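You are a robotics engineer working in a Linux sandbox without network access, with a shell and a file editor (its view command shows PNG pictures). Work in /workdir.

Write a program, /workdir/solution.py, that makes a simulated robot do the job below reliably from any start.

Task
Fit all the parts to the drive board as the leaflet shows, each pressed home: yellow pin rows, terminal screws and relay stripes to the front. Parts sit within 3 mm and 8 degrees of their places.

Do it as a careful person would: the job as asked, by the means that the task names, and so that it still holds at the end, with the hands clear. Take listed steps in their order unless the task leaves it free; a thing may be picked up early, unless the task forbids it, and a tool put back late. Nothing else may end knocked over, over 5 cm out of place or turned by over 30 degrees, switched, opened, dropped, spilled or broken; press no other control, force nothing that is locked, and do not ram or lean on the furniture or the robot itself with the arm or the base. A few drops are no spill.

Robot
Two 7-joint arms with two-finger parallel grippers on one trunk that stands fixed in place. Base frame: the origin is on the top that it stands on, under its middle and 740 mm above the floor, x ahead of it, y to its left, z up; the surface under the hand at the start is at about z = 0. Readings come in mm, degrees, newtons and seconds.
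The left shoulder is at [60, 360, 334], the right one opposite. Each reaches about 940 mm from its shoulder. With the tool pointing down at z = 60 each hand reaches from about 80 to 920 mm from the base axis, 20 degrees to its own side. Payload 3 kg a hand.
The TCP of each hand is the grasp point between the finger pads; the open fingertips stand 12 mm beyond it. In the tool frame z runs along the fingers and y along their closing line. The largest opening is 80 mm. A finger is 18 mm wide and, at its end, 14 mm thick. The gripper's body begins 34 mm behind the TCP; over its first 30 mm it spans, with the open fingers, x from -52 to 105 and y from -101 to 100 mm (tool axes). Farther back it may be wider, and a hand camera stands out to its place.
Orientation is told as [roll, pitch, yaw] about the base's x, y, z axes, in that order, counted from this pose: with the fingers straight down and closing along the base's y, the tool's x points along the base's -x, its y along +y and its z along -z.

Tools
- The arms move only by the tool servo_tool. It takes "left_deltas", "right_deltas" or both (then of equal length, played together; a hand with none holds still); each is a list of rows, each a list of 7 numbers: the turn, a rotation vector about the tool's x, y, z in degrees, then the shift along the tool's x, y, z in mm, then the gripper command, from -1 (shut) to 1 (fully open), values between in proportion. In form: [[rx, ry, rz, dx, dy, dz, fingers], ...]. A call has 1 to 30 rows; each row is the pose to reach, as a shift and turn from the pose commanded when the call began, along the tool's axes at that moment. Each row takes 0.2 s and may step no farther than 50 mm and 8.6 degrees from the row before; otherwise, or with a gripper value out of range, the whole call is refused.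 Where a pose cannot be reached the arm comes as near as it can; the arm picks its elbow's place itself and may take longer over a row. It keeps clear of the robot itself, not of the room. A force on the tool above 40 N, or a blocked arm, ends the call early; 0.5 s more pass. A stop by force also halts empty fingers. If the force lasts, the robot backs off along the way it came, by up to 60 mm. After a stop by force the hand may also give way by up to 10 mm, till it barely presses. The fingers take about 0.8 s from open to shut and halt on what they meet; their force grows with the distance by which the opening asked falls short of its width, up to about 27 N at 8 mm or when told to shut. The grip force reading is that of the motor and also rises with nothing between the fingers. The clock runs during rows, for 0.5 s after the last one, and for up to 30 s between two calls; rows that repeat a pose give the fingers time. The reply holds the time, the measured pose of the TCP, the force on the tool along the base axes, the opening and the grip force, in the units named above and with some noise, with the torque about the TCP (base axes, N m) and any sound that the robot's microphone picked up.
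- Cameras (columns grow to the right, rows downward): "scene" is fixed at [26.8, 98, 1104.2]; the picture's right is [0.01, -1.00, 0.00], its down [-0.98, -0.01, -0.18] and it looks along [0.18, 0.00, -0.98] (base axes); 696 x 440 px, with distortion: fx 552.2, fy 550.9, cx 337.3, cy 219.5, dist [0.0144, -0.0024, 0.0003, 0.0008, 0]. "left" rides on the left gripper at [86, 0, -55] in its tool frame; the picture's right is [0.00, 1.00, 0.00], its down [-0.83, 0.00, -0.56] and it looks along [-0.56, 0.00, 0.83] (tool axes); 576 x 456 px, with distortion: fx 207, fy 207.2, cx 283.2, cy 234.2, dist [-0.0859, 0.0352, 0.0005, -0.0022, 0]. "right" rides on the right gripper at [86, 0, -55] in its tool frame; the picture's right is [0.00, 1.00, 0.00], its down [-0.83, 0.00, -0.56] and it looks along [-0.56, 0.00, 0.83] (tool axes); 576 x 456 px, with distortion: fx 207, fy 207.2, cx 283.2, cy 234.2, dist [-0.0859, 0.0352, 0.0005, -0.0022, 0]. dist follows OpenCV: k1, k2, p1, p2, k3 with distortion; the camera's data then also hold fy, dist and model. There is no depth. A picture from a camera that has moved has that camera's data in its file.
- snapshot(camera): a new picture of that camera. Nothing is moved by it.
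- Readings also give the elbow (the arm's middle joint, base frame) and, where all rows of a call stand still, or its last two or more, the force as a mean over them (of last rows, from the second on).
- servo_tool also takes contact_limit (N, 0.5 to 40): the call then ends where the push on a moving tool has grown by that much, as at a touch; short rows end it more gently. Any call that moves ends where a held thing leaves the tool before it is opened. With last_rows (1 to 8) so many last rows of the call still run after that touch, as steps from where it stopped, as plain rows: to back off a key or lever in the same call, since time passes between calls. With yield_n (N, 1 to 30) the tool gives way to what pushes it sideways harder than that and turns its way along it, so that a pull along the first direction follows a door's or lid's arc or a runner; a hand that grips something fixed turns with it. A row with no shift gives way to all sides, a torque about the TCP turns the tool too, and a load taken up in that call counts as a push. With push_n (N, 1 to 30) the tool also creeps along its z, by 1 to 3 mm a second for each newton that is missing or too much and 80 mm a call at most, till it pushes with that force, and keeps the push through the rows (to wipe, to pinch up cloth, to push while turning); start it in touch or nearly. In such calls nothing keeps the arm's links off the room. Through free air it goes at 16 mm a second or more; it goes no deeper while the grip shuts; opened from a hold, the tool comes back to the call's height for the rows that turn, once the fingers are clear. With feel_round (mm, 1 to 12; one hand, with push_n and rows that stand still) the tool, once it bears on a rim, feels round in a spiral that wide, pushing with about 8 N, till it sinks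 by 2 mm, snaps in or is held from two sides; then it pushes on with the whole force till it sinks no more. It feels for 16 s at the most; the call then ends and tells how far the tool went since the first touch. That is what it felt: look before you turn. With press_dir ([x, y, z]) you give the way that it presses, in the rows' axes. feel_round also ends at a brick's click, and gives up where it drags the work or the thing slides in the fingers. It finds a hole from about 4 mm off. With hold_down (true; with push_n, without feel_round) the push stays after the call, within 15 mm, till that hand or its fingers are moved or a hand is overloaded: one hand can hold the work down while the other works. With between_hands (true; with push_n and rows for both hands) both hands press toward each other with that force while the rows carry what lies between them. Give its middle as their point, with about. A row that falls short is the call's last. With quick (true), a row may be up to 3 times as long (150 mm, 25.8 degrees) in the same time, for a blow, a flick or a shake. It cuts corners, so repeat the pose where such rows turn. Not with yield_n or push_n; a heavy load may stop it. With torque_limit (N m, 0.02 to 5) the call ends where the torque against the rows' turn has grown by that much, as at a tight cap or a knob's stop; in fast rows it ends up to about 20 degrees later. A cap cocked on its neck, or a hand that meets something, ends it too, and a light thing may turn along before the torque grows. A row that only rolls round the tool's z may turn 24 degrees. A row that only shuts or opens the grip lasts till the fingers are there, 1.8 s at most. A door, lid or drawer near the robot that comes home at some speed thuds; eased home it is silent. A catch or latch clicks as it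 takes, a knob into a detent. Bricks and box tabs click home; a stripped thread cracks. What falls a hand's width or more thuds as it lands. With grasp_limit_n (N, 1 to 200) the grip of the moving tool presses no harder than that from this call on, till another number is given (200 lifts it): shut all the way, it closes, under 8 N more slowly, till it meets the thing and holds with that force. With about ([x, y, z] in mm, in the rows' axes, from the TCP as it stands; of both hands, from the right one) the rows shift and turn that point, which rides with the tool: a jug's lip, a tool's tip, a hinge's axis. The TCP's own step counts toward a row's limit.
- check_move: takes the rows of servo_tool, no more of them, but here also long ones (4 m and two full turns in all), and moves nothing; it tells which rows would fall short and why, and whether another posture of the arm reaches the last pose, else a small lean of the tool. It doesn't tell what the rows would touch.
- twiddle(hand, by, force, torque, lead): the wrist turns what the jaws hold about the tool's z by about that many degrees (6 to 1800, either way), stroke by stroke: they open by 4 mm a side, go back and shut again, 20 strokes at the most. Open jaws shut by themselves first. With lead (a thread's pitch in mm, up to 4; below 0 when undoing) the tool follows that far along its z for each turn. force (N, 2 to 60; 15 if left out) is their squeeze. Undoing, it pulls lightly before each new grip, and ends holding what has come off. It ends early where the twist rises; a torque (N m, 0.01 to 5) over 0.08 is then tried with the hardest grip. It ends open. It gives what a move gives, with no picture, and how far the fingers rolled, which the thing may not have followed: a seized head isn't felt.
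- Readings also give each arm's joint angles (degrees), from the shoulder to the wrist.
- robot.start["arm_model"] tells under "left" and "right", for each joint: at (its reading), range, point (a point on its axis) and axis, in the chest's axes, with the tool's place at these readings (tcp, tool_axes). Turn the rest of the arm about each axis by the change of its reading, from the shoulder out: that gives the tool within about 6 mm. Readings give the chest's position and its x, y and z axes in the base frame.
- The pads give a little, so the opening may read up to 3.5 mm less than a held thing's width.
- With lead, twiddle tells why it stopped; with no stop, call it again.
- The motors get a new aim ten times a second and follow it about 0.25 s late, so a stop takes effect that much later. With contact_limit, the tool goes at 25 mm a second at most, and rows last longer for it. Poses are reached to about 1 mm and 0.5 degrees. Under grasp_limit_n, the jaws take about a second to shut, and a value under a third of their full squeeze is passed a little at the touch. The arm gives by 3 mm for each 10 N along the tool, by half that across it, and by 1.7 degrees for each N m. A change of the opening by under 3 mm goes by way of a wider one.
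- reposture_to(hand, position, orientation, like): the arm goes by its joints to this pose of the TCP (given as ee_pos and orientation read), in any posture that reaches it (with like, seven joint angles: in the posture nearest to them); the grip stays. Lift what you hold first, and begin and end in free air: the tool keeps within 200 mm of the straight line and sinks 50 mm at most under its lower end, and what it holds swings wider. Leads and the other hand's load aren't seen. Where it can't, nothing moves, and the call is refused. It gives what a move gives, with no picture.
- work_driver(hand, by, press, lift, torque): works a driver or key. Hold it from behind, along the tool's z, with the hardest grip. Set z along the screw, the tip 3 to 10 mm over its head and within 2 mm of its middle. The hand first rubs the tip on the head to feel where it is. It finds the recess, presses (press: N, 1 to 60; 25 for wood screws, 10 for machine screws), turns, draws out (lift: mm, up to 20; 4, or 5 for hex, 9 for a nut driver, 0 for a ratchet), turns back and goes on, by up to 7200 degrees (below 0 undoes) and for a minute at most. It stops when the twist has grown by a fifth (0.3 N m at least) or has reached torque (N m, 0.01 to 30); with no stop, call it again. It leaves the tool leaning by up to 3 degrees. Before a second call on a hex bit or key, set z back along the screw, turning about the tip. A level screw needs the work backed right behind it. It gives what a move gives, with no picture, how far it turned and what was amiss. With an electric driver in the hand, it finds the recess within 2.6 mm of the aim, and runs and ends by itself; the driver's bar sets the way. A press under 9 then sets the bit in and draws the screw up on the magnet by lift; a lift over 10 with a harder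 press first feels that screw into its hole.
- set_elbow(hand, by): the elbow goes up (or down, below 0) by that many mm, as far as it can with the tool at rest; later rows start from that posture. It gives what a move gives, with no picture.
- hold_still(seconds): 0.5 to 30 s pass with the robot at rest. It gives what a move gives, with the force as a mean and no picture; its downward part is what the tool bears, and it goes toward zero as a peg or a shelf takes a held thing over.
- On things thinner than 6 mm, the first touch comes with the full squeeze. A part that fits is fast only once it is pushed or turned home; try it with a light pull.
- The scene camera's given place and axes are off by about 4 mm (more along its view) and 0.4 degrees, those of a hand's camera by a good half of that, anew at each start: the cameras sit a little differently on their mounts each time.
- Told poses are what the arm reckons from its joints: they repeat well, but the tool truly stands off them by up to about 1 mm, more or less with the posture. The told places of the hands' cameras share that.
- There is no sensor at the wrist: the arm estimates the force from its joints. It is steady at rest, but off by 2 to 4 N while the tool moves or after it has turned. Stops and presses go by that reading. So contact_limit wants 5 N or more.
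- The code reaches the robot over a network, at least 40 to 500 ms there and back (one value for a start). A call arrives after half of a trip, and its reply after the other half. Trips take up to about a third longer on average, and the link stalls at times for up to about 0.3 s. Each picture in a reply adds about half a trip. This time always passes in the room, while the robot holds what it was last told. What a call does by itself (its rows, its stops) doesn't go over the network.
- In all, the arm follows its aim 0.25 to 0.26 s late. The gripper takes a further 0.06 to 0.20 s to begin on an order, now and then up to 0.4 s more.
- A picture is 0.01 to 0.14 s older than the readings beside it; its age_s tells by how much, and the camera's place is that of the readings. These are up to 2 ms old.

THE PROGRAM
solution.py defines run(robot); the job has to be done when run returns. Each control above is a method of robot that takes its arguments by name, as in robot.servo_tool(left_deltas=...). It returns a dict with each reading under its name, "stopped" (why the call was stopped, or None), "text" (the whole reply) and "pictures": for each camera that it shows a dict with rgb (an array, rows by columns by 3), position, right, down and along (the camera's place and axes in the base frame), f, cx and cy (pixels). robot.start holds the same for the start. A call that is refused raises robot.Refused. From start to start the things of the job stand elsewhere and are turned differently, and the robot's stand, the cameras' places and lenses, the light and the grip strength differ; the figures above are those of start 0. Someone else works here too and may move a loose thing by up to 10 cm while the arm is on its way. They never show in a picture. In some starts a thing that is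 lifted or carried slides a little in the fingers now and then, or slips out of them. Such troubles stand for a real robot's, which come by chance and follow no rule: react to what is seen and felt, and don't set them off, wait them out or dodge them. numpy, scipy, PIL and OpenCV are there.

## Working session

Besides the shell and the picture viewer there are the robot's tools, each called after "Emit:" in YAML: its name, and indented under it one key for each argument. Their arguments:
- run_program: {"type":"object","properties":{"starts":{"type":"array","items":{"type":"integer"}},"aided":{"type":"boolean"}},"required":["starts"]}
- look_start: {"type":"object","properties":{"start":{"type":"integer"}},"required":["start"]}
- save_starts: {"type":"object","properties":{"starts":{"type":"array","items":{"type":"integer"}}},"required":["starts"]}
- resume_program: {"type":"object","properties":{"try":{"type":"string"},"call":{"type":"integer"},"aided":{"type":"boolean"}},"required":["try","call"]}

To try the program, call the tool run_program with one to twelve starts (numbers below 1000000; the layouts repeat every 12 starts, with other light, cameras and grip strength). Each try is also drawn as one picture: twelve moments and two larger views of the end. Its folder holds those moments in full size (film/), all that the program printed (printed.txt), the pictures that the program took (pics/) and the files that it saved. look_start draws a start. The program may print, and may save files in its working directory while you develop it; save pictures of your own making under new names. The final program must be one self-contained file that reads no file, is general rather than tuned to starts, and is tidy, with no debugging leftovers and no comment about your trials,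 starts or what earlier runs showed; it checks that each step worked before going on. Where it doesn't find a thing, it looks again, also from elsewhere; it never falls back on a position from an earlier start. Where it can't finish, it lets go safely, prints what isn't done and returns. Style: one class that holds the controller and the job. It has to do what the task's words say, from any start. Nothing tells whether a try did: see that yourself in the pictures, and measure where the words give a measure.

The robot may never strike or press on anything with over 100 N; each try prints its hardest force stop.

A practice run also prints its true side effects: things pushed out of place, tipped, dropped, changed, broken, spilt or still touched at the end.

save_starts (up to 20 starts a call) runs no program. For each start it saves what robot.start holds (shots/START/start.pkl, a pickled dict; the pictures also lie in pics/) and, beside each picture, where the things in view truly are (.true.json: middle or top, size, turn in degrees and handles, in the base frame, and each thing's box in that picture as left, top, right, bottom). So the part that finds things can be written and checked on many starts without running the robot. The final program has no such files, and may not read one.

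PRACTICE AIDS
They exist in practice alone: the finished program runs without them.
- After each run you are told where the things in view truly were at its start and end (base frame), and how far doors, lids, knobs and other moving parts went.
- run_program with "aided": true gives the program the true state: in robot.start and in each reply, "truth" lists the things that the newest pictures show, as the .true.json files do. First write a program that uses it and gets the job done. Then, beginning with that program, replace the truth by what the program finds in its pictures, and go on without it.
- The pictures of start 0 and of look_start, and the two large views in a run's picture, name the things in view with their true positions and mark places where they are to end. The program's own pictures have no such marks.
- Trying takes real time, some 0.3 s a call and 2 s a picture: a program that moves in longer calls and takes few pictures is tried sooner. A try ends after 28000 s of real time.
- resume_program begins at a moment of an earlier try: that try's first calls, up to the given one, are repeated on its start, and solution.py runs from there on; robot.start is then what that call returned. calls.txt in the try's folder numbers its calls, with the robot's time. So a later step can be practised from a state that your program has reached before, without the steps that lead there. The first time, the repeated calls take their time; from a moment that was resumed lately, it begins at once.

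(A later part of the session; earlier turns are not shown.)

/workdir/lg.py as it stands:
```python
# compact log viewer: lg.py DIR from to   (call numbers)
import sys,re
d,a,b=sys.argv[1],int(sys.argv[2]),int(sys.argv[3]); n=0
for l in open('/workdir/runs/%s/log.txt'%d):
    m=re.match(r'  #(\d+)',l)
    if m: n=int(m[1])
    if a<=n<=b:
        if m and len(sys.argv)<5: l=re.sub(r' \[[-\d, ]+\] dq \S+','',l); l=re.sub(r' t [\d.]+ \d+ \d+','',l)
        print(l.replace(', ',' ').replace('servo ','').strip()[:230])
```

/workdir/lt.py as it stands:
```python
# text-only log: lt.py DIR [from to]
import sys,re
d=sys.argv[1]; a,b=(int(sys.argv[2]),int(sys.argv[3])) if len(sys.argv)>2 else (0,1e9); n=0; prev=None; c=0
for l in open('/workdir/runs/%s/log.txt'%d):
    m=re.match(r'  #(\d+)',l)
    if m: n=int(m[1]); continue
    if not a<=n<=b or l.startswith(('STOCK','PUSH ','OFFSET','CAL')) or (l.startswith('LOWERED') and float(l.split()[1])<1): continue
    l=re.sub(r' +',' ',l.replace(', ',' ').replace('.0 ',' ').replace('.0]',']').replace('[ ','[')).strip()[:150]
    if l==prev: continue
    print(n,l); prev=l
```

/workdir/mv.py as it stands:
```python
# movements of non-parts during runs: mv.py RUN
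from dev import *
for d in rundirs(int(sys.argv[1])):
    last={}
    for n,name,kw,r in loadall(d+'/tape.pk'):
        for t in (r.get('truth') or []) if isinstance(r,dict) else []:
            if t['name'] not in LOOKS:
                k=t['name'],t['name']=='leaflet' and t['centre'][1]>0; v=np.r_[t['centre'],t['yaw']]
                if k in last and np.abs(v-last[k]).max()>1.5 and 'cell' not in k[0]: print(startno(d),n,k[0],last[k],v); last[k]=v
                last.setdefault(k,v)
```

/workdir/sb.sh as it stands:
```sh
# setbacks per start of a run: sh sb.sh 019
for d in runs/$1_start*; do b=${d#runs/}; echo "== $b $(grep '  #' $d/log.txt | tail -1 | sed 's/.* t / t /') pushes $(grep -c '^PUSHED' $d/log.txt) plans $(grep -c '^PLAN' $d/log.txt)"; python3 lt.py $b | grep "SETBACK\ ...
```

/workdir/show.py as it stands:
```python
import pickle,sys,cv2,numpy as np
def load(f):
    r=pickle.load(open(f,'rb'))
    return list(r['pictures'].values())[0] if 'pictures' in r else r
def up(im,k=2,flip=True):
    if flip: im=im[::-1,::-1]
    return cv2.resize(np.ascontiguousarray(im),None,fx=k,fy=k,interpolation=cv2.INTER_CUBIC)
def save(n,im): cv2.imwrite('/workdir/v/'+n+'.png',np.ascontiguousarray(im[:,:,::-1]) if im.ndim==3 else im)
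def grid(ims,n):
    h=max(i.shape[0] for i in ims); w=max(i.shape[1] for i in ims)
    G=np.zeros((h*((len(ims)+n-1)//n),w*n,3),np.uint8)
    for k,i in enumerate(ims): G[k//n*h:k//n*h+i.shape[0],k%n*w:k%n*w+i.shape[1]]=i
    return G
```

Emit:
run_program:
  starts: [127,125,124,121,123,129,130,131]
  aided: true

```text
start 127: the program ran to its end; ended at 2972 s after 1309 calls; force stops 3, the hardest at 40 N; side effects: none; picture: runs/021_start127/film.png
truly, at the start (base frame, mm): purple gyro module middle [410.0, 472.0, 5.0], turned 142.0 degrees; white radio module middle [185.0, 658.0, 6.0], turned -87.0 degrees; red driver module middle [366.0, 526.0, 11.0], turned 97.0 degrees; green terminal plug middle [449.0, -75.0, 10.0], turned 166.0 degrees; red driver module middle [297.0, 498.0, 25.0], turned -137.0 degrees; green terminal plug middle [149.0, 256.0, 10.0], turned -135.0 degrees; red driver module middle [229.0, 593.0, 25.0], turned -38.0 degrees; green terminal plug middle [228.0, -104.0, 10.0], turned -116.0 degrees; orange terminal plug middle [379.0, 324.0, 10.0], turned -49.0 degrees; black relay middle [353.0, 91.0, 23.0], turned -92.0 degrees; black relay middle [351.0, 39.0, 23.0], turned 88.0 degrees; red blade fuse middle [42.0, 218.0, 2.0], turned 44.0 degrees; blue blade fuse middle [198.0, 148.0, 8.0], turned 151.0 degrees; yellow blade fuse middle [128.0, -65.0, 2.0], turned 31.0 degrees; leaflet middle [520.0, 198.0, 133.0], turned -93.0 degrees; module pad middle [274.0, 540.0, 7.0], turned -88.0 degrees
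truly, at the end (base frame, mm): blue processor module middle [228.0, 356.0, 30.0], turned -90.0 degrees; purple gyro module middle [228.0, 298.0, 31.0], turned -90.0 degrees; red driver module middle [278.0, 334.0, 35.0], turned -90.0 degrees; green terminal plug middle [324.0, 334.0, 32.0], turned -90.0 degrees; red driver module middle [278.0, 374.0, 35.0], turned -90.0 degrees; green terminal plug middle [324.0, 375.0, 32.0], turned -90.0 degrees; red driver module middle [278.0, 294.0, 34.0], turned -90.0 degrees; green terminal plug middle [324.0, 294.0, 32.0], turned -90.0 degrees; orange terminal plug middle [324.0, 200.0, 32.0], turned -90.0 degrees; black relay middle [322.0, 248.0, 40.0], turned -90.0 degrees; black relay middle [278.0, 248.0, 40.0], turned -90.0 degrees; red blade fuse middle [288.0, 200.0, 34.0], turned -90.0 degrees; blue blade fuse middle [256.0, 200.0, 34.0], turned -90.0 degrees; yellow blade fuse middle [224.0, 200.0, 33.0], turned -90.0 degrees
Not done: a white radio module is not fitted.

start 125: the program ran to its end; ended at 1895 s after 958 calls; force stops 0; side effects: none; picture: runs/021_start125/film.png
truly, at the start (base frame, mm): blue processor module middle [350.0, 458.0, 21.0], turned -14.0 degrees; white radio module middle [198.0, 277.0, 6.0], turned -31.0 degrees; red driver module middle [419.0, 597.0, 11.0], turned -91.0 degrees; red driver module middle [447.0, 417.0, 11.0], turned -25.0 degrees; green terminal plug middle [252.0, 99.0, 16.0], turned -120.0 degrees; red driver module middle [452.0, 519.0, 11.0], turned -8.0 degrees; green terminal plug middle [409.0, -111.0, 10.0], turned 140.0 degrees; orange terminal plug middle [440.0, 21.0, 10.0], turned 14.0 degrees; black relay middle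 [342.0, 102.0, 24.0], turned -101.0 degrees; black relay middle [336.0, -47.0, 23.0], turned 86.0 degrees; red blade fuse middle [402.0, 30.0, 2.0], turned 133.0 degrees; blue blade fuse middle [446.0, -48.0, 2.0], turned 97.0 degrees; yellow blade fuse middle [154.0, 83.0, 2.0], turned 134.0 degrees; leaflet middle [586.0, 161.0, 133.0], turned -92.0 degrees; module pad middle [320.0, 502.0, 7.0], turned -90.0 degrees
truly, at the end (base frame, mm): blue processor module middle [278.0, 306.0, 32.0], turned -90.0 degrees; purple gyro module middle [278.0, 248.0, 29.0], turned -90.0 degrees; white radio module middle [278.0, 198.0, 31.0], turned -90.0 degrees; red driver module middle [328.0, 244.0, 35.0], turned -92.0 degrees; green terminal plug middle [374.0, 244.0, 32.0], turned -89.0 degrees; red driver module middle [328.0, 324.0, 35.0], turned -90.0 degrees; green terminal plug middle [374.0, 324.0, 32.0], turned -90.0 degrees; red driver module middle [328.0, 284.0, 35.0], turned -90.0 degrees; green terminal plug middle [374.0, 284.0, 32.0], turned -90.0 degrees; orange terminal plug middle [374.0, 150.0, 32.0], turned -90.0 degrees; black relay middle [372.0, 198.0, 40.0], turned -90.0 degrees; black relay middle [328.0, 198.0, 40.0], turned -90.0 degrees; red blade fuse middle [338.0, 150.0, 33.0], turned -90.0 degrees; blue blade fuse middle [306.0, 151.0, 33.0], turned 90.0 degrees; yellow blade fuse middle [274.0, 150.0, 34.0], turned 90.0 degrees

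start 124: the program ran to its end; ended at 3986 s after 1659 calls; force stops 0; side effects: none; picture: runs/021_start124/film.png
truly, at the start (base frame, mm): blue processor module middle [189.0, 699.0, 21.0], turned 167.0 degrees; purple gyro module middle [127.0, 613.0, 5.0], turned -168.0 degrees; white radio module middle [385.0, 678.0, 6.0], turned -174.0 degrees; red driver module middle [378.0, 545.0, 11.0], turned 135.0 degrees; green terminal plug middle [271.0, -31.0, 10.0], turned 5.0 degrees; red driver module middle [150.0, 448.0, 11.0], turned -93.0 degrees; green terminal plug middle [403.0, 409.0, 10.0], turned 36.0 degrees; red driver module middle [125.0, 544.0, 11.0], turned 39.0 degrees; green terminal plug middle [479.0, 195.0, 10.0], turned 144.0 degrees; orange terminal plug middle [415.0, 259.0, 10.0], turned 45.0 degrees; black relay middle [291.0, 221.0, 12.0], turned -169.0 degrees; black relay middle [311.0, 119.0, 23.0], turned 93.0 degrees; red blade fuse middle [160.0, 161.0, 2.0], turned 9.0 degrees; blue blade fuse middle [36.0, 98.0, 2.0], turned -45.0 degrees; yellow blade fuse middle [406.0, 314.0, 2.0], turned -134.0 degrees; module pad middle [270.0, 652.0, 7.0], turned -90.0 degrees
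truly, at the end (base frame, mm): blue processor module middle [228.0, 456.0, 31.0], turned -91.0 degrees; purple gyro module middle [228.0, 398.0, 28.0], turned -90.0 degrees; white radio module middle [228.0, 348.0, 30.0], turned -90.0 degrees; red driver module middle [278.0, 474.0, 35.0], turned -90.0 degrees; green terminal plug middle [324.0, 394.0, 32.0], turned -90.0 degrees; red driver module middle [278.0, 434.0, 35.0], turned -90.0 degrees; green terminal plug middle [324.0, 474.0, 32.0], turned -90.0 degrees; red driver module middle [278.0, 394.0, 35.0], turned -90.0 degrees; green terminal plug middle [324.0, 434.0, 33.0], turned -90.0 degrees; orange terminal plug middle [324.0, 300.0, 32.0], turned -90.0 degrees; black relay middle [322.0, 348.0, 40.0], turned -90.0 degrees; black relay middle [278.0, 348.0, 40.0], turned -90.0 degrees; red blade fuse middle [288.0, 300.0, 33.0], turned -90.0 degrees; blue blade fuse middle [256.0, 300.0, 33.0], turned -90.0 degrees; yellow blade fuse middle [224.0, 300.0, 33.0], turned -90.0 degrees

start 121: the program ran to its end; ended at 1771 s after 840 calls; force stops 0; side effects: none; picture: runs/021_start121/film.png
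truly, at the start (base frame, mm): blue processor module middle [431.0, 295.0, 7.0], turned -100.0 degrees; purple gyro module middle [352.0, 391.0, 19.0], turned 164.0 degrees; white radio module middle [416.0, 84.0, 9.0], turned -13.0 degrees; red driver module middle [455.0, 416.0, 11.0], turned 18.0 degrees; green terminal plug middle [138.0, 27.0, 10.0], turned -34.0 degrees; red driver module middle [398.0, 517.0, 11.0], turned -117.0 degrees; green terminal plug middle [397.0, -133.0, 10.0], turned 74.0 degrees; red driver module middle [454.0, 485.0, 11.0], turned 167.0 degrees; green terminal plug middle [281.0, -264.0, 10.0], turned -93.0 degrees; orange terminal plug middle [264.0, -222.0, 10.0], turned 16.0 degrees; black relay middle [390.0, 7.0, 24.0], turned -13.0 degrees; black relay middle [323.0, -108.0, 23.0], turned 86.0 degrees; red blade fuse middle [141.0, 94.0, 2.0], turned 47.0 degrees; blue blade fuse middle [408.0, -96.0, 2.0], turned 79.0 degrees; yellow blade fuse middle [434.0, 183.0, 2.0], turned -115.0 degrees; leaflet middle [587.0, 79.0, 133.0], turned -95.0 degrees
truly, at the end (base frame, mm): blue processor module middle [278.0, 206.0, 31.0], turned -90.0 degrees; purple gyro module middle [278.0, 148.0, 30.0], turned -90.0 degrees; white radio module middle [278.0, 98.0, 31.0], turned -90.0 degrees; red driver module middle [328.0, 224.0, 35.0], turned -90.0 degrees; green terminal plug middle [374.0, 224.0, 32.0], turned -90.0 degrees; red driver module middle [328.0, 144.0, 35.0], turned -90.0 degrees; green terminal plug middle [374.0, 184.0, 32.0], turned -90.0 degrees; red driver module middle [328.0, 184.0, 35.0], turned -90.0 degrees; green terminal plug middle [374.0, 144.0, 32.0], turned -90.0 degrees; orange terminal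 plug middle [374.0, 50.0, 32.0], turned -90.0 degrees; black relay middle [372.0, 98.0, 40.0], turned -90.0 degrees; black relay middle [328.0, 98.0, 40.0], turned -90.0 degrees; red blade fuse middle [338.0, 50.0, 33.0], turned 90.0 degrees; blue blade fuse middle [306.0, 50.0, 33.0], turned -90.0 degrees; yellow blade fuse middle [274.0, 50.0, 33.0], turned -90.0 degrees

start 123: the program ran to its end; ended at 2224 s after 988 calls; force stops 0; side effects: none; picture: runs/021_start123/film.png
truly, at the start (base frame, mm): blue processor module middle [336.0, 431.0, 12.0], turned 99.0 degrees; purple gyro module middle [314.0, 333.0, 5.0], turned 55.0 degrees; white radio module middle [286.0, 344.0, 6.0], turned 164.0 degrees; red driver module middle [392.0, 302.0, 11.0], turned -144.0 degrees; red driver module middle [189.0, 214.0, 11.0], turned -177.0 degrees; green terminal plug middle [143.0, -47.0, 10.0], turned 70.0 degrees; red driver module middle [423.0, 204.0, 11.0], turned 33.0 degrees; green terminal plug middle [449.0, -92.0, 10.0], turned -146.0 degrees; orange terminal plug middle [506.0, -193.0, 10.0], turned 99.0 degrees; black relay middle [392.0, 13.0, 24.0], turned -32.0 degrees; black relay middle [376.0, -122.0, 23.0], turned 90.0 degrees; red blade fuse middle [319.0, -31.0, 2.0], turned -157.0 degrees; blue blade fuse middle [452.0, -135.0, 2.0], turned -20.0 degrees; yellow blade fuse middle [140.0, 57.0, 2.0], turned 169.0 degrees; leaflet middle [605.0, 88.0, 133.0], turned -98.0 degrees; module pad middle [421.0, 415.0, 7.0], turned -82.0 degrees
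truly, at the end (base frame, mm): blue processor module middle [278.0, 207.0, 30.0], turned -90.0 degrees; purple gyro module middle [278.0, 149.0, 29.0], turned -90.0 degrees; white radio module middle [278.0, 98.0, 31.0], turned -90.0 degrees; red driver module middle [328.0, 184.0, 35.0], turned -90.0 degrees; green terminal plug middle [374.0, 144.0, 32.0], turned -90.0 degrees; red driver module middle [328.0, 144.0, 35.0], turned -90.0 degrees; green terminal plug middle [373.0, 184.0, 32.0], turned -90.0 degrees; red driver module middle [328.0, 224.0, 35.0], turned -90.0 degrees; green terminal plug middle [374.0, 224.0, 32.0], turned -90.0 degrees; orange terminal plug middle [374.0, 50.0, 32.0], turned -91.0 degrees; black relay middle [372.0, 98.0, 40.0], turned -90.0 degrees; black relay middle [328.0, 98.0, 40.0], turned -90.0 degrees; red blade fuse middle [338.0, 50.0, 34.0], turned -90.0 degrees; blue blade fuse middle [306.0, 50.0, 33.0], turned -90.0 degrees; yellow blade fuse middle [274.0, 50.0, 33.0], turned 90.0 degrees

start 129: the program ran to its end; ended at 2521 s after 1195 calls; force stops 2, the hardest at 40 N; side effects: none; picture: runs/021_start129/film.png
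truly, at the start (base frame, mm): blue processor module middle [456.0, 445.0, 7.0], turned -126.0 degrees; purple gyro module middle [260.0, 606.0, 5.0], turned -158.0 degrees; white radio module middle [555.0, 458.0, 6.0], turned 116.0 degrees; red driver module middle [334.0, 397.0, 11.0], turned -79.0 degrees; green terminal plug middle [468.0, -58.0, 10.0], turned 24.0 degrees; red driver module middle [395.0, 635.0, 7.0], turned 85.0 degrees; green terminal plug middle [249.0, 87.0, 10.0], turned 110.0 degrees; red driver module middle [248.0, 398.0, 11.0], turned -89.0 degrees; green terminal plug middle [479.0, 141.0, 10.0], turned 87.0 degrees; orange terminal plug middle [310.0, 87.0, 10.0], turned 168.0 degrees; black relay middle [376.0, 30.0, 23.0], turned -90.0 degrees; black relay middle [413.0, -146.0, 18.0], turned -91.0 degrees; red blade fuse middle [214.0, 187.0, 2.0], turned -84.0 degrees; blue blade fuse middle [108.0, 19.0, 2.0], turned 176.0 degrees; yellow blade fuse middle [178.0, 205.0, 2.0], turned -150.0 degrees; leaflet middle [630.0, 179.0, 133.0], turned -92.0 degrees
truly, at the end (base frame, mm): blue processor module middle [278.0, 306.0, 30.0], turned -90.0 degrees; purple gyro module middle [278.0, 248.0, 28.0], turned -90.0 degrees; white radio module middle [278.0, 198.0, 30.0], turned -90.0 degrees; red driver module middle [328.0, 324.0, 35.0], turned -90.0 degrees; green terminal plug middle [374.0, 244.0, 32.0], turned -90.0 degrees; red driver module middle [395.0, 635.0, 7.0], turned 85.0 degrees; green terminal plug middle [374.0, 284.0, 32.0], turned -90.0 degrees; red driver module middle [328.0, 284.0, 35.0], turned -89.0 degrees; green terminal plug middle [374.0, 324.0, 32.0], turned -89.0 degrees; orange terminal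 plug middle [374.0, 150.0, 32.0], turned -91.0 degrees; black relay middle [372.0, 198.0, 40.0], turned -90.0 degrees; black relay middle [329.0, 198.0, 41.0], turned -90.0 degrees; red blade fuse middle [338.0, 150.0, 34.0], turned 90.0 degrees; blue blade fuse middle [306.0, 150.0, 34.0], turned -90.0 degrees; yellow blade fuse middle [274.0, 150.0, 33.0], turned -90.0 degrees
Not done: a red driver module is not fitted.

start 130: the program ran to its end; ended at 1947 s after 963 calls; force stops 0; side effects: none; picture: runs/021_start130/film.png
truly, at the start (base frame, mm): blue processor module middle [454.0, 364.0, 7.0], turned -80.0 degrees; purple gyro module middle [429.0, 437.0, 5.0], turned 172.0 degrees; white radio module middle [150.0, 225.0, 6.0], turned -70.0 degrees; red driver module middle [455.0, 558.0, 11.0], turned -147.0 degrees; green terminal plug middle [337.0, -144.0, 10.0], turned -109.0 degrees; red driver module middle [440.0, 246.0, 11.0], turned 151.0 degrees; green terminal plug middle [270.0, 106.0, 16.0], turned -105.0 degrees; red driver module middle [360.0, 602.0, 7.0], turned 15.0 degrees; green terminal plug middle [429.0, -174.0, 10.0], turned -6.0 degrees; orange terminal plug middle [177.0, -172.0, 10.0], turned -140.0 degrees; black relay middle [444.0, 169.0, 18.0], turned -41.0 degrees; black relay middle [376.0, -22.0, 23.0], turned 90.0 degrees; red blade fuse middle [458.0, 3.0, 2.0], turned 173.0 degrees; blue blade fuse middle [376.0, -144.0, 2.0], turned -25.0 degrees; yellow blade fuse middle [118.0, 95.0, 2.0], turned -20.0 degrees; module pad middle [303.0, 492.0, 7.0], turned -86.0 degrees
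truly, at the end (base frame, mm): blue processor module middle [278.0, 306.0, 31.0], turned -90.0 degrees; purple gyro module middle [278.0, 248.0, 30.0], turned -90.0 degrees; white radio module middle [278.0, 198.0, 31.0], turned -90.0 degrees; red driver module middle [328.0, 284.0, 35.0], turned -90.0 degrees; green terminal plug middle [374.0, 285.0, 32.0], turned -90.0 degrees; red driver module middle [328.0, 324.0, 35.0], turned -90.0 degrees; green terminal plug middle [374.0, 324.0, 32.0], turned -90.0 degrees; red driver module middle [328.0, 244.0, 35.0], turned -90.0 degrees; green terminal plug middle [374.0, 244.0, 32.0], turned -90.0 degrees; orange terminal plug middle [374.0, 150.0, 32.0], turned -90.0 degrees; black relay middle [372.0, 198.0, 40.0], turned -90.0 degrees; black relay middle [328.0, 198.0, 40.0], turned -90.0 degrees; red blade fuse middle [338.0, 150.0, 33.0], turned 90.0 degrees; blue blade fuse middle [306.0, 150.0, 34.0], turned 90.0 degrees; yellow blade fuse middle [274.0, 150.0, 34.0], turned 90.0 degrees

start 131: the program ran to its end; ended at 2129 s after 976 calls; force stops 0; side effects: none; picture: runs/021_start131/film.png
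truly, at the start (base frame, mm): blue processor module middle [180.0, 213.0, 7.0], turned -29.0 degrees; red driver module middle [305.0, 393.0, 11.0], turned 30.0 degrees; green terminal plug middle [434.0, 214.0, 10.0], turned -173.0 degrees; red driver module middle [442.0, 586.0, 11.0], turned 0.0 degrees; green terminal plug middle [157.0, -34.0, 10.0], turned -125.0 degrees; red driver module middle [328.0, 611.0, 11.0], turned -1.0 degrees; green terminal plug middle [205.0, -67.0, 10.0], turned -9.0 degrees; orange terminal plug middle [171.0, -96.0, 10.0], turned 84.0 degrees; black relay middle [381.0, 110.0, 24.0], turned -56.0 degrees; black relay middle [376.0, -22.0, 23.0], turned 90.0 degrees; red blade fuse middle [455.0, 12.0, 2.0], turned 78.0 degrees; blue blade fuse middle [454.0, 171.0, 2.0], turned 55.0 degrees; yellow blade fuse middle [201.0, -148.0, 2.0], turned 162.0 degrees; leaflet middle [617.0, 288.0, 133.0], turned -93.0 degrees; module pad middle [320.0, 502.0, 7.0], turned -90.0 degrees; slotted pad middle [320.0, -22.0, 8.0], turned -90.0 degrees
truly, at the end (base frame, mm): blue processor module middle [278.0, 307.0, 31.0], turned -90.0 degrees; purple gyro module middle [278.0, 248.0, 30.0], turned -90.0 degrees; white radio module middle [278.0, 198.0, 30.0], turned -90.0 degrees; red driver module middle [328.0, 324.0, 35.0], turned -90.0 degrees; green terminal plug middle [374.0, 324.0, 32.0], turned -90.0 degrees; red driver module middle [328.0, 284.0, 35.0], turned -90.0 degrees; green terminal plug middle [374.0, 284.0, 32.0], turned -90.0 degrees; red driver module middle [328.0, 244.0, 35.0], turned -90.0 degrees; green terminal plug middle [374.0, 244.0, 32.0], turned -90.0 degrees; orange terminal plug middle [374.0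, 150.0, 32.0], turned -91.0 degrees; black relay middle [372.0, 198.0, 40.0], turned -90.0 degrees; black relay middle [328.0, 198.0, 40.0], turned -90.0 degrees; red blade fuse middle [338.0, 150.0, 33.0], turned -90.0 degrees; blue blade fuse middle [306.0, 151.0, 34.0], turned -90.0 degrees; yellow blade fuse middle [274.0, 151.0, 34.0], turned 90.0 degrees
```

```bash
cd /workdir && sh sb.sh 021 14 2>&1 | cut -c1-170; python mv.py 021
```

```text
== 021_start121  t 1770.5 2480 410  pushes 16 plans 18
1 89 no camera can get a view
1 229 PRESS
1 532 NUDGE red blade fuse [140.8 94.2 1. ] right [34.6 20. 0. ] c9.3 o7 t-4
== 021_start123  t 2223.7 2814 496  pushes 18 plans 18
1 89 no camera can get a view
1 254 the blue processor module is not where it was seen
1 287 NUDGE blue processor module [319.9 485.3 11.6] left [-35. -60.6 0. ] c18.6 o79 t54
1 313 the blue processor module is not where it was seen
1 389 PRESS
== 021_start124  t 3985.7 6213 2998  pushes 15 plans 26
1 124 no camera can get a view
1 130 the right arm finds no way there
1 130 no camera can get a view
1 216 the left arm stopped: stopped (left hand): the held thing left the tool
1 605 the left arm finds no way to its parking place
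1 638 NUDGE yellow blade fuse [405.7 313.5 2.1] right [-20. -34.6 0. ] c16.6 o72 t-11
1 836 NUDGE red blade fuse [159.6 161.2 2.1] right [-10.4 38.6 0. ] c18.3 o16 t-16
1 848 NUDGE red blade fuse [157.7 191.9 2.4] right [-20. -34.6 0. ] c12 o43 t-17
1 866 NUDGE red blade fuse [150. 168. 2.3] right [-20. -34.6 0. ] c9.8 o43 t20
1 885 NUDGE red blade fuse [146.9 143.2 2.1] right [-28.3 -28.3 0. ] c12.7 o67 t10
1 907 NUDGE red blade fuse [141.8 125.9 2.2] right [-38.6 10.4 0. ] c11.1 o44 t16
1 924 NUDGE red blade fuse [109.5 133.5 2. ] right [-34.6 -20. 0. ] c8.8 o19 t16
1 943 NUDGE red blade fuse [82.1 116.4 2.2] right [38.6 10.4 0. ] c9.1 o10 t-10
1 960 NUDGE red blade fuse [112.3 130. 2.1] right [-38.6 -10.4 0. ] c7.7 o25 t-5
== 021_start125  t 1894.8 2783 583  pushes 15 plans 17
2 100 no camera can get a view
1 225 the left arm stopped: stopped (left hand): the arm was blocked (forearm on something outside)
1 233 NUDGE purple gyro module [131.5 468.3 5.6] left [60.6 -35. 0. ] c26.6 o48 t-19
1 257 the purple gyro module is not where it was seen
1 271 no camera can get a view
== 021_start127  t 2972.0 4071 1190  pushes 14 plans 22
1 116 no camera can get a view
2 166 the left arm stopped: the force on the tool passed its limit at 40 N (the readings are from after the stop); the
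1 190 NUDGE white radio module [184.8 657.8 6. ] left [40. 0. 0.] c9.4 o51 t-12
1 199 the left arm stopped: the force on the tool passed its limit at 40 N (the readings are from after the stop); the
1 211 no camera can get a view
1 222 the white radio module is not where it was seen
1 250 no camera can get a view
1 256 the white radio module is not where it was seen
1 297 no camera can get a view
1 304 no white radio module is to be seen
1 304 UNFILLED white radio module
1 318 no camera can get a view
1 387 no white radio module is to be seen
1 387 UNFILLED white radio module
== 021_start129  t 2520.9 3378 723  pushes 14 plans 21
1 23 no camera can get a view
1 266 the blue processor module has moved
1 275 the blue processor module is not where it was seen
1 328 the left arm stopped: the held thing left the tool
1 349 PRESS
1 421 the right arm stopped: the held thing left the tool
1 476 the red driver module is not where it was seen
1 545 no camera can get a view
1 568 NUDGE red driver module [394.9 634. 6.4] left [28.3 -28.3 0. ] c14.3 o79 t-27
1 573 the left arm stopped: the force on the tool passed its limit at 40 N (the readings are from after the stop); the
1 592 the red driver module has moved
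1 602 NUDGE red driver module [394.8 634.1 6.5] left [-28.3 -28.3 0. ] c16.8 o7 t-38
1 609 the left arm stopped: the force on the tool passed its limit at 40 N (the readings are from after the stop); the
1 612 no camera can get a view
== 021_start130  t 1947.3 2701 481  pushes 15 plans 21
1 115 no camera can get a view
1 154 the right arm stopped: the held thing left the tool
== 021_start131  t 2129.2 3062 674  pushes 15 plans 19
2 101 no camera can get a view
1 194 NUDGE white radio module [144.7 520.7 6. ] left [28.3 -28.3 0. ] c20.2 o79 t-3
1 259 NUDGE purple gyro module [139.2 477.9 5.3] left [60.6 -35. 0. ] c23.8 o20 t-17
```

```bash
cd /workdir && python lt.py 021_start127 100 310 | cut -c1-230
```

```text
116 SETBACK no camera can get a view
146 FILL white radio module 42 -42
157 FIT white radio module e1.1 c1.2 r0.65 a0 rest [184.8 657.8 6.3] [-87.8 0. ] TRUE [185 658 6] -87 0
157 PLAN left y c9.7 w1.9 width 20.3 G [-0.7 0. 19.6] [-10 0.2 s83]>[-10 0.7 s135] SOCKET
166 SETBACK the left arm stopped: stopped in row 3 (left hand): the force on the tool passed its limit at 40 N (the readings are from after the stop); the
174 FIT white radio module e1.2 c0.9 r0.58 a0 rest [184.9 657.7 6.4] [-87.5 0. ] TRUE [185 658 6] -87 0
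174 PLAN left y c10.2 w1.7 width 20.3 G [0.1 0. 19.1] [-5 0.8 s73]>[-5 0.4 s156] SOCKET
179 SETBACK the left arm stopped: stopped in row 3 (left hand): the force on the tool passed its limit at 40 N (the readings are from after the stop); the
190 FIT white radio module e1.1 c1.1 r0.61 a0 rest [184.8 657.8 6. ] [-87.4 0. ] TRUE [185 658 6] -87 0
190 NUDGE white radio module [184.8 657.8 6. ] left [40. 0. 0.] c9.4 o51 t-12
199 SETBACK the left arm stopped: stopped in row 4 (left hand): the force on the tool passed its limit at 40 N (the readings are from after the stop); the
211 SETBACK no camera can get a view
222 FIT white radio module e0.7 c-0.8 r-49.79 a11 [375.7 327.9 3.2] [129.1 116.9] TRUE [185 658 6] -87 0
222 SETBACK the white radio module is not where it was seen
250 FIT white radio module e1.1 c0.3 r1.00 a0 rest [348.2 38.6 27.6] [87.7 90. ]
250 SETBACK no camera can get a view
256 FIT white radio module e0 c0 r0.00 a19 [347.9 5.2 -5.4] [-84.5 74.7]
256 SETBACK the white radio module is not where it was seen
297 SETBACK no camera can get a view
304 SETBACK no white radio module is to be seen
304 UNFILLED white radio module
304 FILL white radio module 42 -42
```

```bash
cd /workdir && python lt.py 021_start129 455 660 | cut -c1-230
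```

```text
458 AGAIN held d [0.3 -0.3 0.3] r [-0. 2.3 -0. ] e1.3 c0.7 [296.2 -80. 58.6] [-153.9 27.8] TRUE [297 -80 59] -154 30
472 FIT red driver module e1 c0.1 r0.79 a2 [377.5 29.8 34.4] [-8.2 48.7] TRUE [289 -84 26] -158 0
476 FIT red driver module e0.7 c0.2 r0.80 a1 [378.6 28.9 33. ] [-121.1 40.2] TRUE [289 -84 26] -158 0
476 SETBACK the red driver module is not where it was seen
495 FIT red driver module e1.9 c0.6 r0.35 a0 rest [289. -84.1 26.1] [-157.5 0. ] TRUE [289 -84 26] -158 0
495 PLAN right y c5.1 w1.8 width 9 G [5. 0. 24.3] [-0 0 s44]>[0 0.1 s14] SOCKET
501 AGAIN d [-0.7 -0.1 -0. ] r [0. -0. -0.1] e1.2 c1 [289.7 -83.8 26.1] [-157.4 0. ] TRUE [289 -84 26] -158 0
506 AGAIN held d [-0.1 -0. -0.1] r [0. 0.3 -0. ] e0.4 c1.4 [327.5 283.6 65.3] [-90.3 0.3] TRUE [328 284 65] -90 1
516 PUSHED 8.5 snap
527 FIT red driver module e1.4 c0.8 r0.22 a0 rest [327.9 284.1 35.1] [-90.1 0. ] TRUE [328 284 35] -89 1
527 FILLED red driver module
527 FILL red driver module -4 8
545 SETBACK no camera can get a view
568 FIT red driver module e1.4 c0.7 r0.60 a2 [394.9 634. 6.4] [-120.9 90.2] TRUE [395 635 7] 85 90
568 NUDGE red driver module [394.9 634. 6.4] left [28.3 -28.3 0. ] c14.3 o79 t-27
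573 SETBACK the left arm stopped: stopped in row 3 (left hand): the force on the tool passed its limit at 40 N (the readings are from after the stop); the
583 FIT red driver module e2.2 c0.7 r0.77 a0 [395. 634.1 7.9] [-112.3 93.1] TRUE [395 635 7] 85 90
583 PLAN left y c16.4 w2.5 width 9 G [9. 0. 25.1] [-23 0.9 s16]>[40 0.8 s96] @[453 499 5] t30
592 AGAIN d [-1.9 0. 0.8] r [0. 0. 0.] e0.3 c-0.1 [395. 636.1 7.9] [-112.3 93.1] TRUE [395 635 7] 85 90
592 SETBACK the red driver module has moved
602 FIT red driver module e1.5 c0.7 r0.67 a2 [394.8 634.1 6.5] [-25.3 90.4] TRUE [395 635 7] 85 90
602 NUDGE red driver module [394.8 634.1 6.5] left [-28.3 -28.3 0. ] c16.8 o7 t-38
609 SETBACK the left arm stopped: stopped in row 3 (left hand): the force on the tool passed its limit at 40 N (the readings are from after the stop); the
612 SETBACK no camera can get a view
658 SETBACK no red driver module is to be seen
658 UNFILLED red driver module
658 FILL red driver module -4 8
```

```bash
cd /workdir && python lg.py 021_start127 157 200 | cut -c1-260; cat dev.py | head -60
```

```text
#157 l 1 [154.2 592.0 32.3] [-7.6 2.2 -118.8] F [-5.0 -1.8 1.6] w 0.0 33.1
FIT white radio module e1.1 c1.2 r0.65 a0 rest [184.8 657.8   6.3] [-87.8   0. ] TRUE [185.0 658.0 6.0] -87.0 0
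PLAN left y c9.7 w1.9 width 20.3 G [-0.7  0.  19.6] [-10 0.2 s83]>[-10 0.7 s135] SOCKET
#159 l 3 [123.9 539.2 84.3] [-7.7 2.3 -118.9] F [-4.4 -1.0 2.0] w 31.1 0.0
#160 repos l 0 [387.8 525.7 178.4] [-0.1 29.2 -155.2] F [-4.1 -0.7 1.5] w 31.1 0.0
#161 repos l 0 [379.6 538.3 120.3] [-15.8 12.0 157.4] F [-5.8 -1.6 -0.2] w 31.1 0.2
#162 repos l 0 [395.3 585.4 135.9] [-20.3 -15.5 114.4] F [-3.4 -0.1 1.0] w 31.1 0.1
#163 repos l 0 [361.7 602.2 101.7] [-0.5 -18.5 88.8] F [-2.4 -0.5 1.9] w 31.1 0.0
#164 repos l 0 [343.8 612.5 127.5] [13.7 -14.5 67.5] F [-2.1 0.5 1.2] w 31.1 0.1
#165 repos l 0 [219.6 598.0 107.4] [-0.2 -10.0 92.2] F [-2.9 -0.4 2.5] w 31.1 0.1
#166 l 3 [185.7 656.1 51.8] [0.0 -10.0 92.0] F [-2.7 -0.1 2.2] w 31.1 0.1 stopped in row 3 (left hand): the force on the tool passed its limit at 40 N (the readings are from after the stop); the commanded pose is now the measured 
SETBACK the left arm stopped: stopped in row 3 (left hand): the force on the tool passed its limit at 40 N (the readings are from after the stop); the commanded pose is now the measured one
#167 l 3 [216.7 603.1 103.6] [0.3 -9.9 92.1] F [-3.4 -0.5 0.9] w 0.0 33.5
#168 repos l 0 [299.0 493.0 124.3] [26.2 21.1 167.3] F [-7.2 -2.6 2.9] w 0.0 33.3
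#169 repos l 0 [188.8 522.8 89.6] [19.6 -15.0 -133.7] F [-6.3 -1.2 4.5] w 0.0 33.7
#170 l 10 [157.5 577.2 44.8] [10.2 -8.5 -134.6] F [-5.8 -1.7 3.5] w 0.0 32.8
#172 l 6 [135.5 588.5 41.2] [-14.5 -11.7 -153.6] F [-4.3 -0.8 2.1] w 0.0 33.3
#174 l 1 [137.9 586.8 32.0] [-14.6 -11.8 -153.6] F [-3.9 -0.8 2.7] w 0.0 33.6
FIT white radio module e1.2 c0.9 r0.58 a0 rest [184.9 657.7   6.4] [-87.5   0. ] TRUE [185.0 658.0 6.0] -87.0 0
PLAN left y c10.2 w1.7 width 20.3 G [ 0.1  0.  19.1] [-5 0.8 s73]>[-5 0.4 s156] SOCKET
#176 l 14 [179.7 538.2 89.5] [-1.2 -27.0 -163.3] F [-5.0 0.1 3.3] w 31.1 0.1
#177 repos l 0 [359.8 511.3 146.6] [-15.1 -12.4 113.1] F [-4.0 -1.2 -0.1] w 31.1 0.1
#178 repos l 0 [219.6 597.8 107.0] [0.0 -4.9 92.3] F [-3.9 -0.6 2.0] w 31.1 0.0
#179 l 3 [189.0 651.7 55.2] [0.1 -5.0 92.4] F [-2.7 -1.1 2.6] w 31.1 0.0 stopped in row 3 (left hand): the force on the tool passed its limit at 40 N (the readings are from after the stop); the commanded pose is now the measured o
SETBACK the left arm stopped: stopped in row 3 (left hand): the force on the tool passed its limit at 40 N (the readings are from after the stop); the commanded pose is now the measured one
#180 l 3 [220.1 598.2 106.6] [0.1 -5.1 92.5] F [-3.9 -1.1 1.5] w 0.0 33.4
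#181 repos l 0 [428.1 552.2 117.2] [-11.4 13.8 63.3] F [-3.9 -0.7 -0.4] w 0.0 33.5
#182 repos l 0 [446.0 540.0 93.8] [-17.1 18.4 103.3] F [-5.4 -2.5 1.0] w 0.0 33.4
#183 repos l 0 [423.7 543.3 119.9] [-14.8 22.9 146.2] F [-5.6 -1.6 0.9] w 0.0 33.2
#184 repos l 0 [350.5 539.6 150.8] [-11.9 19.6 -171.2] F [-4.5 -1.5 0.4] w 0.0 33.1
#185 repos l 0 [149.3 560.9 93.9] [-13.1 -2.4 -116.5] F [-3.2 -1.5 2.7] w 0.0 33.1
#186 l 2 [150.1 587.1 40.6] [-13.3 -2.5 -116.4] F [-5.4 0.4 2.7] w 0.0 33.5
#188 l 2 [118.8 598.1 44.4] [-13.2 -2.4 -116.4] F [-4.2 -1.4 2.4] w 0.0 33.7
#190 l 4 [160.3 566.1 42.5] [-15.1 -7.6 -138.4] F [-6.4 0.5 3.8] w 0.0 32.8
FIT white radio module e1.1 c1.1 r0.61 a0 rest [184.8 657.8   6. ] [-87.4   0. ] TRUE [185.0 658.0 6.0] -87.0 0
NUDGE white radio module [184.8 657.8   6. ] left [40.  0.  0.] c9.4 o51 t-12
#192 l 2 [159.8 566.1 92.2] [-14.9 -7.7 -138.3] F [-5.2 -0.6 2.1] w 52.0 0.2
#193 repos l 0 [264.3 565.4 110.2] [-16.6 0.9 -175.9] F [-5.1 0.0 1.5] w 52.0 0.0
#194 repos l 0 [369.9 487.5 138.6] [-19.2 8.2 145.2] F [-4.6 -1.8 0.4] w 52.0 0.0
#195 repos l 0 [382.2 499.0 128.2] [-17.0 18.8 124.1] F [-4.6 -2.2 1.1] w 52.0 0.0
#196 repos l 0 [373.7 487.3 126.9] [-24.5 31.6 99.9] F [-4.3 -1.4 -0.2] w 52.0 0.2
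#197 repos l 0 [443.3 546.6 135.7] [-3.6 20.6 68.4] F [-5.6 -2.4 2.6] w 52.0 0.1
#198 repos l 0 [210.5 610.8 133.1] [10.5 -5.6 88.7] F [-3.3 -0.5 2.7] w 52.0 0.0
#199 l 4 [140.0 652.4 64.1] [10.6 -5.6 88.6] F [-3.8 -0.9 3.2] w 52.0 0.0 stopped in row 4 (left hand): the force on the tool passed its limit at 40 N (the readings are from after the stop); the commanded pose is now the measured 
SETBACK the left arm stopped: stopped in row 4 (left hand): the force on the tool passed its limit at 40 N (the readings are from after the stop); the commanded pose is now the measured one
#200 l 4 [213.3 610.1 135.2] [10.6 -5.3 88.4] F [-4.7 -1.3 3.3] w 0.0 32.9
import os; os.environ["OMP_NUM_THREADS"]=os.environ["OPENBLAS_NUM_THREADS"]="1"
import glob,pickle,time,sys,json,os
_s=''.join(open(_f).read() for _f in sorted(glob.glob('/workdir/src/*.py'))); open('/tmp/all.py','w').write(_s); exec(compile(_s,'/tmp/all.py','exec'))
from show import *
np.set_printoptions(suppress=True,precision=2,linewidth=200,legacy="1.25")
_L={}
def mkview(p):
    k=(p['f'],p['cx'],p['cy'])
    if k not in _L:
        _L[k]=lens_of(p); _L[k].clear=clear_of_hand(_L[k],80) if p['f']==207 else np.ones(p['rgb'].shape[:2],np.uint8)
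    return Record(rgb=p['rgb'],pose=camera_pose(p),told=camera_pose(p),lens=_L[k],clear=_L[k].clear)
def start(s): return pickle.load(open(f'/workdir/shots/{s}/start.pkl','rb'))
def closeup(v,c,half=20,n=256,up=Z):
    "virtual pinhole view aimed at c"
    c=np.array(c,float); d=unit(c-v.pose[:3,3]); r=unit(np.cross(d,up)); u=np.cross(d,r)
    g=np.linspace(-half,half,n)
    return cv2.remap(v.rgb,project(v,c+g[None,:,None]*r+g[:,None,None]*u).astype(np.float32),None,cv2.INTER_CUBIC)
def loadv(f):
    r=pickle.load(open(f,'rb')); cam=list(r['pictures'])[0]; v=mkview(r['pictures'][cam]); v.r=r; v.hand=cam; v.name=os.path.basename(f)[:-4]
    if cam!='scene':
        v.clear=clearc(round(r['last'][cam+'_grip_width']))
        v.tool=shift(np.array(r['last'][cam+'_ee_pos'])); v.tool[:3,:3]=Rotation.from_euler('xyz',r['last'][cam+'_orientation'],degrees=True).as_matrix(); v.tool=v.tool@DOWN
    return v
def views(pat): return [loadv(f) for f in sorted(glob.glob(pat+'.pkl'))]
def calviews(pat,sub):
    V=views(pat+sub); c=pickle.load(open(pat+'.cal','rb'))
    for v in V: v.pose=c['poses'].get(v.name,shift(-c['b'])@v.pose@c['mount'])
    return V
def ortho(V,o,ex,ey,u0,u1,v0,v1,S,tick=5,gamma=.6,fingers=True):
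    us=np.arange(u0,u1,S); vs=np.arange(v1,v0,-S)
    P=np.array(o)+us[None,:,None]*np.array(ex)+vs[:,None,None]*np.array(ey)
    acc=0;W=1e-9
    for v in V:
        px=project(v,P); res=np.minimum(np.linalg.norm(np.gradient(px,axis=0),axis=-1),np.linalg.norm(np.gradient(px,axis=1),axis=-1))/S
        w=(inside(v,px,2)&~(fingers&(px[...,1]>285)&(abs(px[...,0]-283)>70))&(px[...,1]<405))*res**3
        acc=acc+cv2.remap(v.rgb,px.astype(np.float32),None,cv2.INTER_CUBIC)*w[...,None]; W=W+w[...,None]
    im=(255*(acc/W/255)**gamma).astype(np.uint8)
    for u in np.arange(np.ceil(u0/tick)*tick,u1,tick):
        x=int(round((u-u0)/S)); big=abs(u/tick)%(4 if tick==5 else 5)<.01; im[:10 if big else 5,x:x+1]=(255,255,0); im[-5:,x:x+1]=(255,255,0)
        if big: cv2.putText(im,'%g'%u,(x-8,22),0,.4,(255,255,0)); im[::8,x:x+1]=(255,0,255)
    for w in np.arange(np.ceil(v0/tick)*tick,v1,tick):
        y=int(round((v1-w)/S)); big=abs(w/tick)%(4 if tick==5 else 5)<.01; im[y:y+1,:10 if big else 5]=(255,255,0); im[y:y+1,-5:]=(255,255,0)
        if big: cv2.putText(im,'%g'%w,(12,y+4),0,.4,(255,255,0)); im[y:y+1,::8]=(255,0,255)
    return im
def sheet(name,items,n=300,cols=6):
    ims=[]
    for pat,sub,half in items:
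        for v in calviews('runs/008_start'+pat,sub):
            im=closeup(v,v.r['thing']['centre'],half,n).astype(float); im=(255*np.clip(im/np.percentile(im,99.5),0,1)**.7).astype(np.uint8); cv2.putText(im,v.name[-8:],(2,14),0,.5,(255,255,0)); ims.append(im)
    save(name,grid(ims,cols))
def overlay(model,pose,patch,k=3,n=None):
    im=patch.rgb.astype(float); im=(255*np.clip(im/max(np.percentile(im,99.5),1),0,1)**.7).astype(np.uint8); im=cv2.resize(im,None,fx=k,fy=k,interpolation=cv2.INTER_CUBIC)
    N=len(im); p=Record(pose=patch.pose,half=(N-1)/2,focal=patch.focal*k); r,c=(np.indices((N,N))-p.half)/p.focal; p.rays=np.array([c,r,1+0*r],np.float32)
    f=cast(p,pose,model.low,model.high,cv2.resize(patch.depth,(N,N),interpolation=cv2.INTER_NEAREST)+np.float32(1.5))
    e=(f!=np.roll(f,1,0))|(f!=np.roll(f,1,1)); im[e]=im[e]*.4+np.array([0,153,153]); 
    return cv2.resize(im,(n,n),interpolation=cv2.INTER_AREA) if n else im
SETS=[('12/right',4),('12/right',8),('12/right',9),('12/right',11),('12/right',12),('12/right',0),('3/left',1),('3/left',2),('3/right',5),('3/right',14),('6/left',1),('6/left',0)]
def yt(P): return np.degrees([np.arctan2(P[1,0],P[0,0]),np.arccos(np.clip(P[2,2],-1,1))])
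@functools.cache
def clearc(w): return clear_of_hand([l for k,l in _L.items() if k[0]==207][0],w)
```

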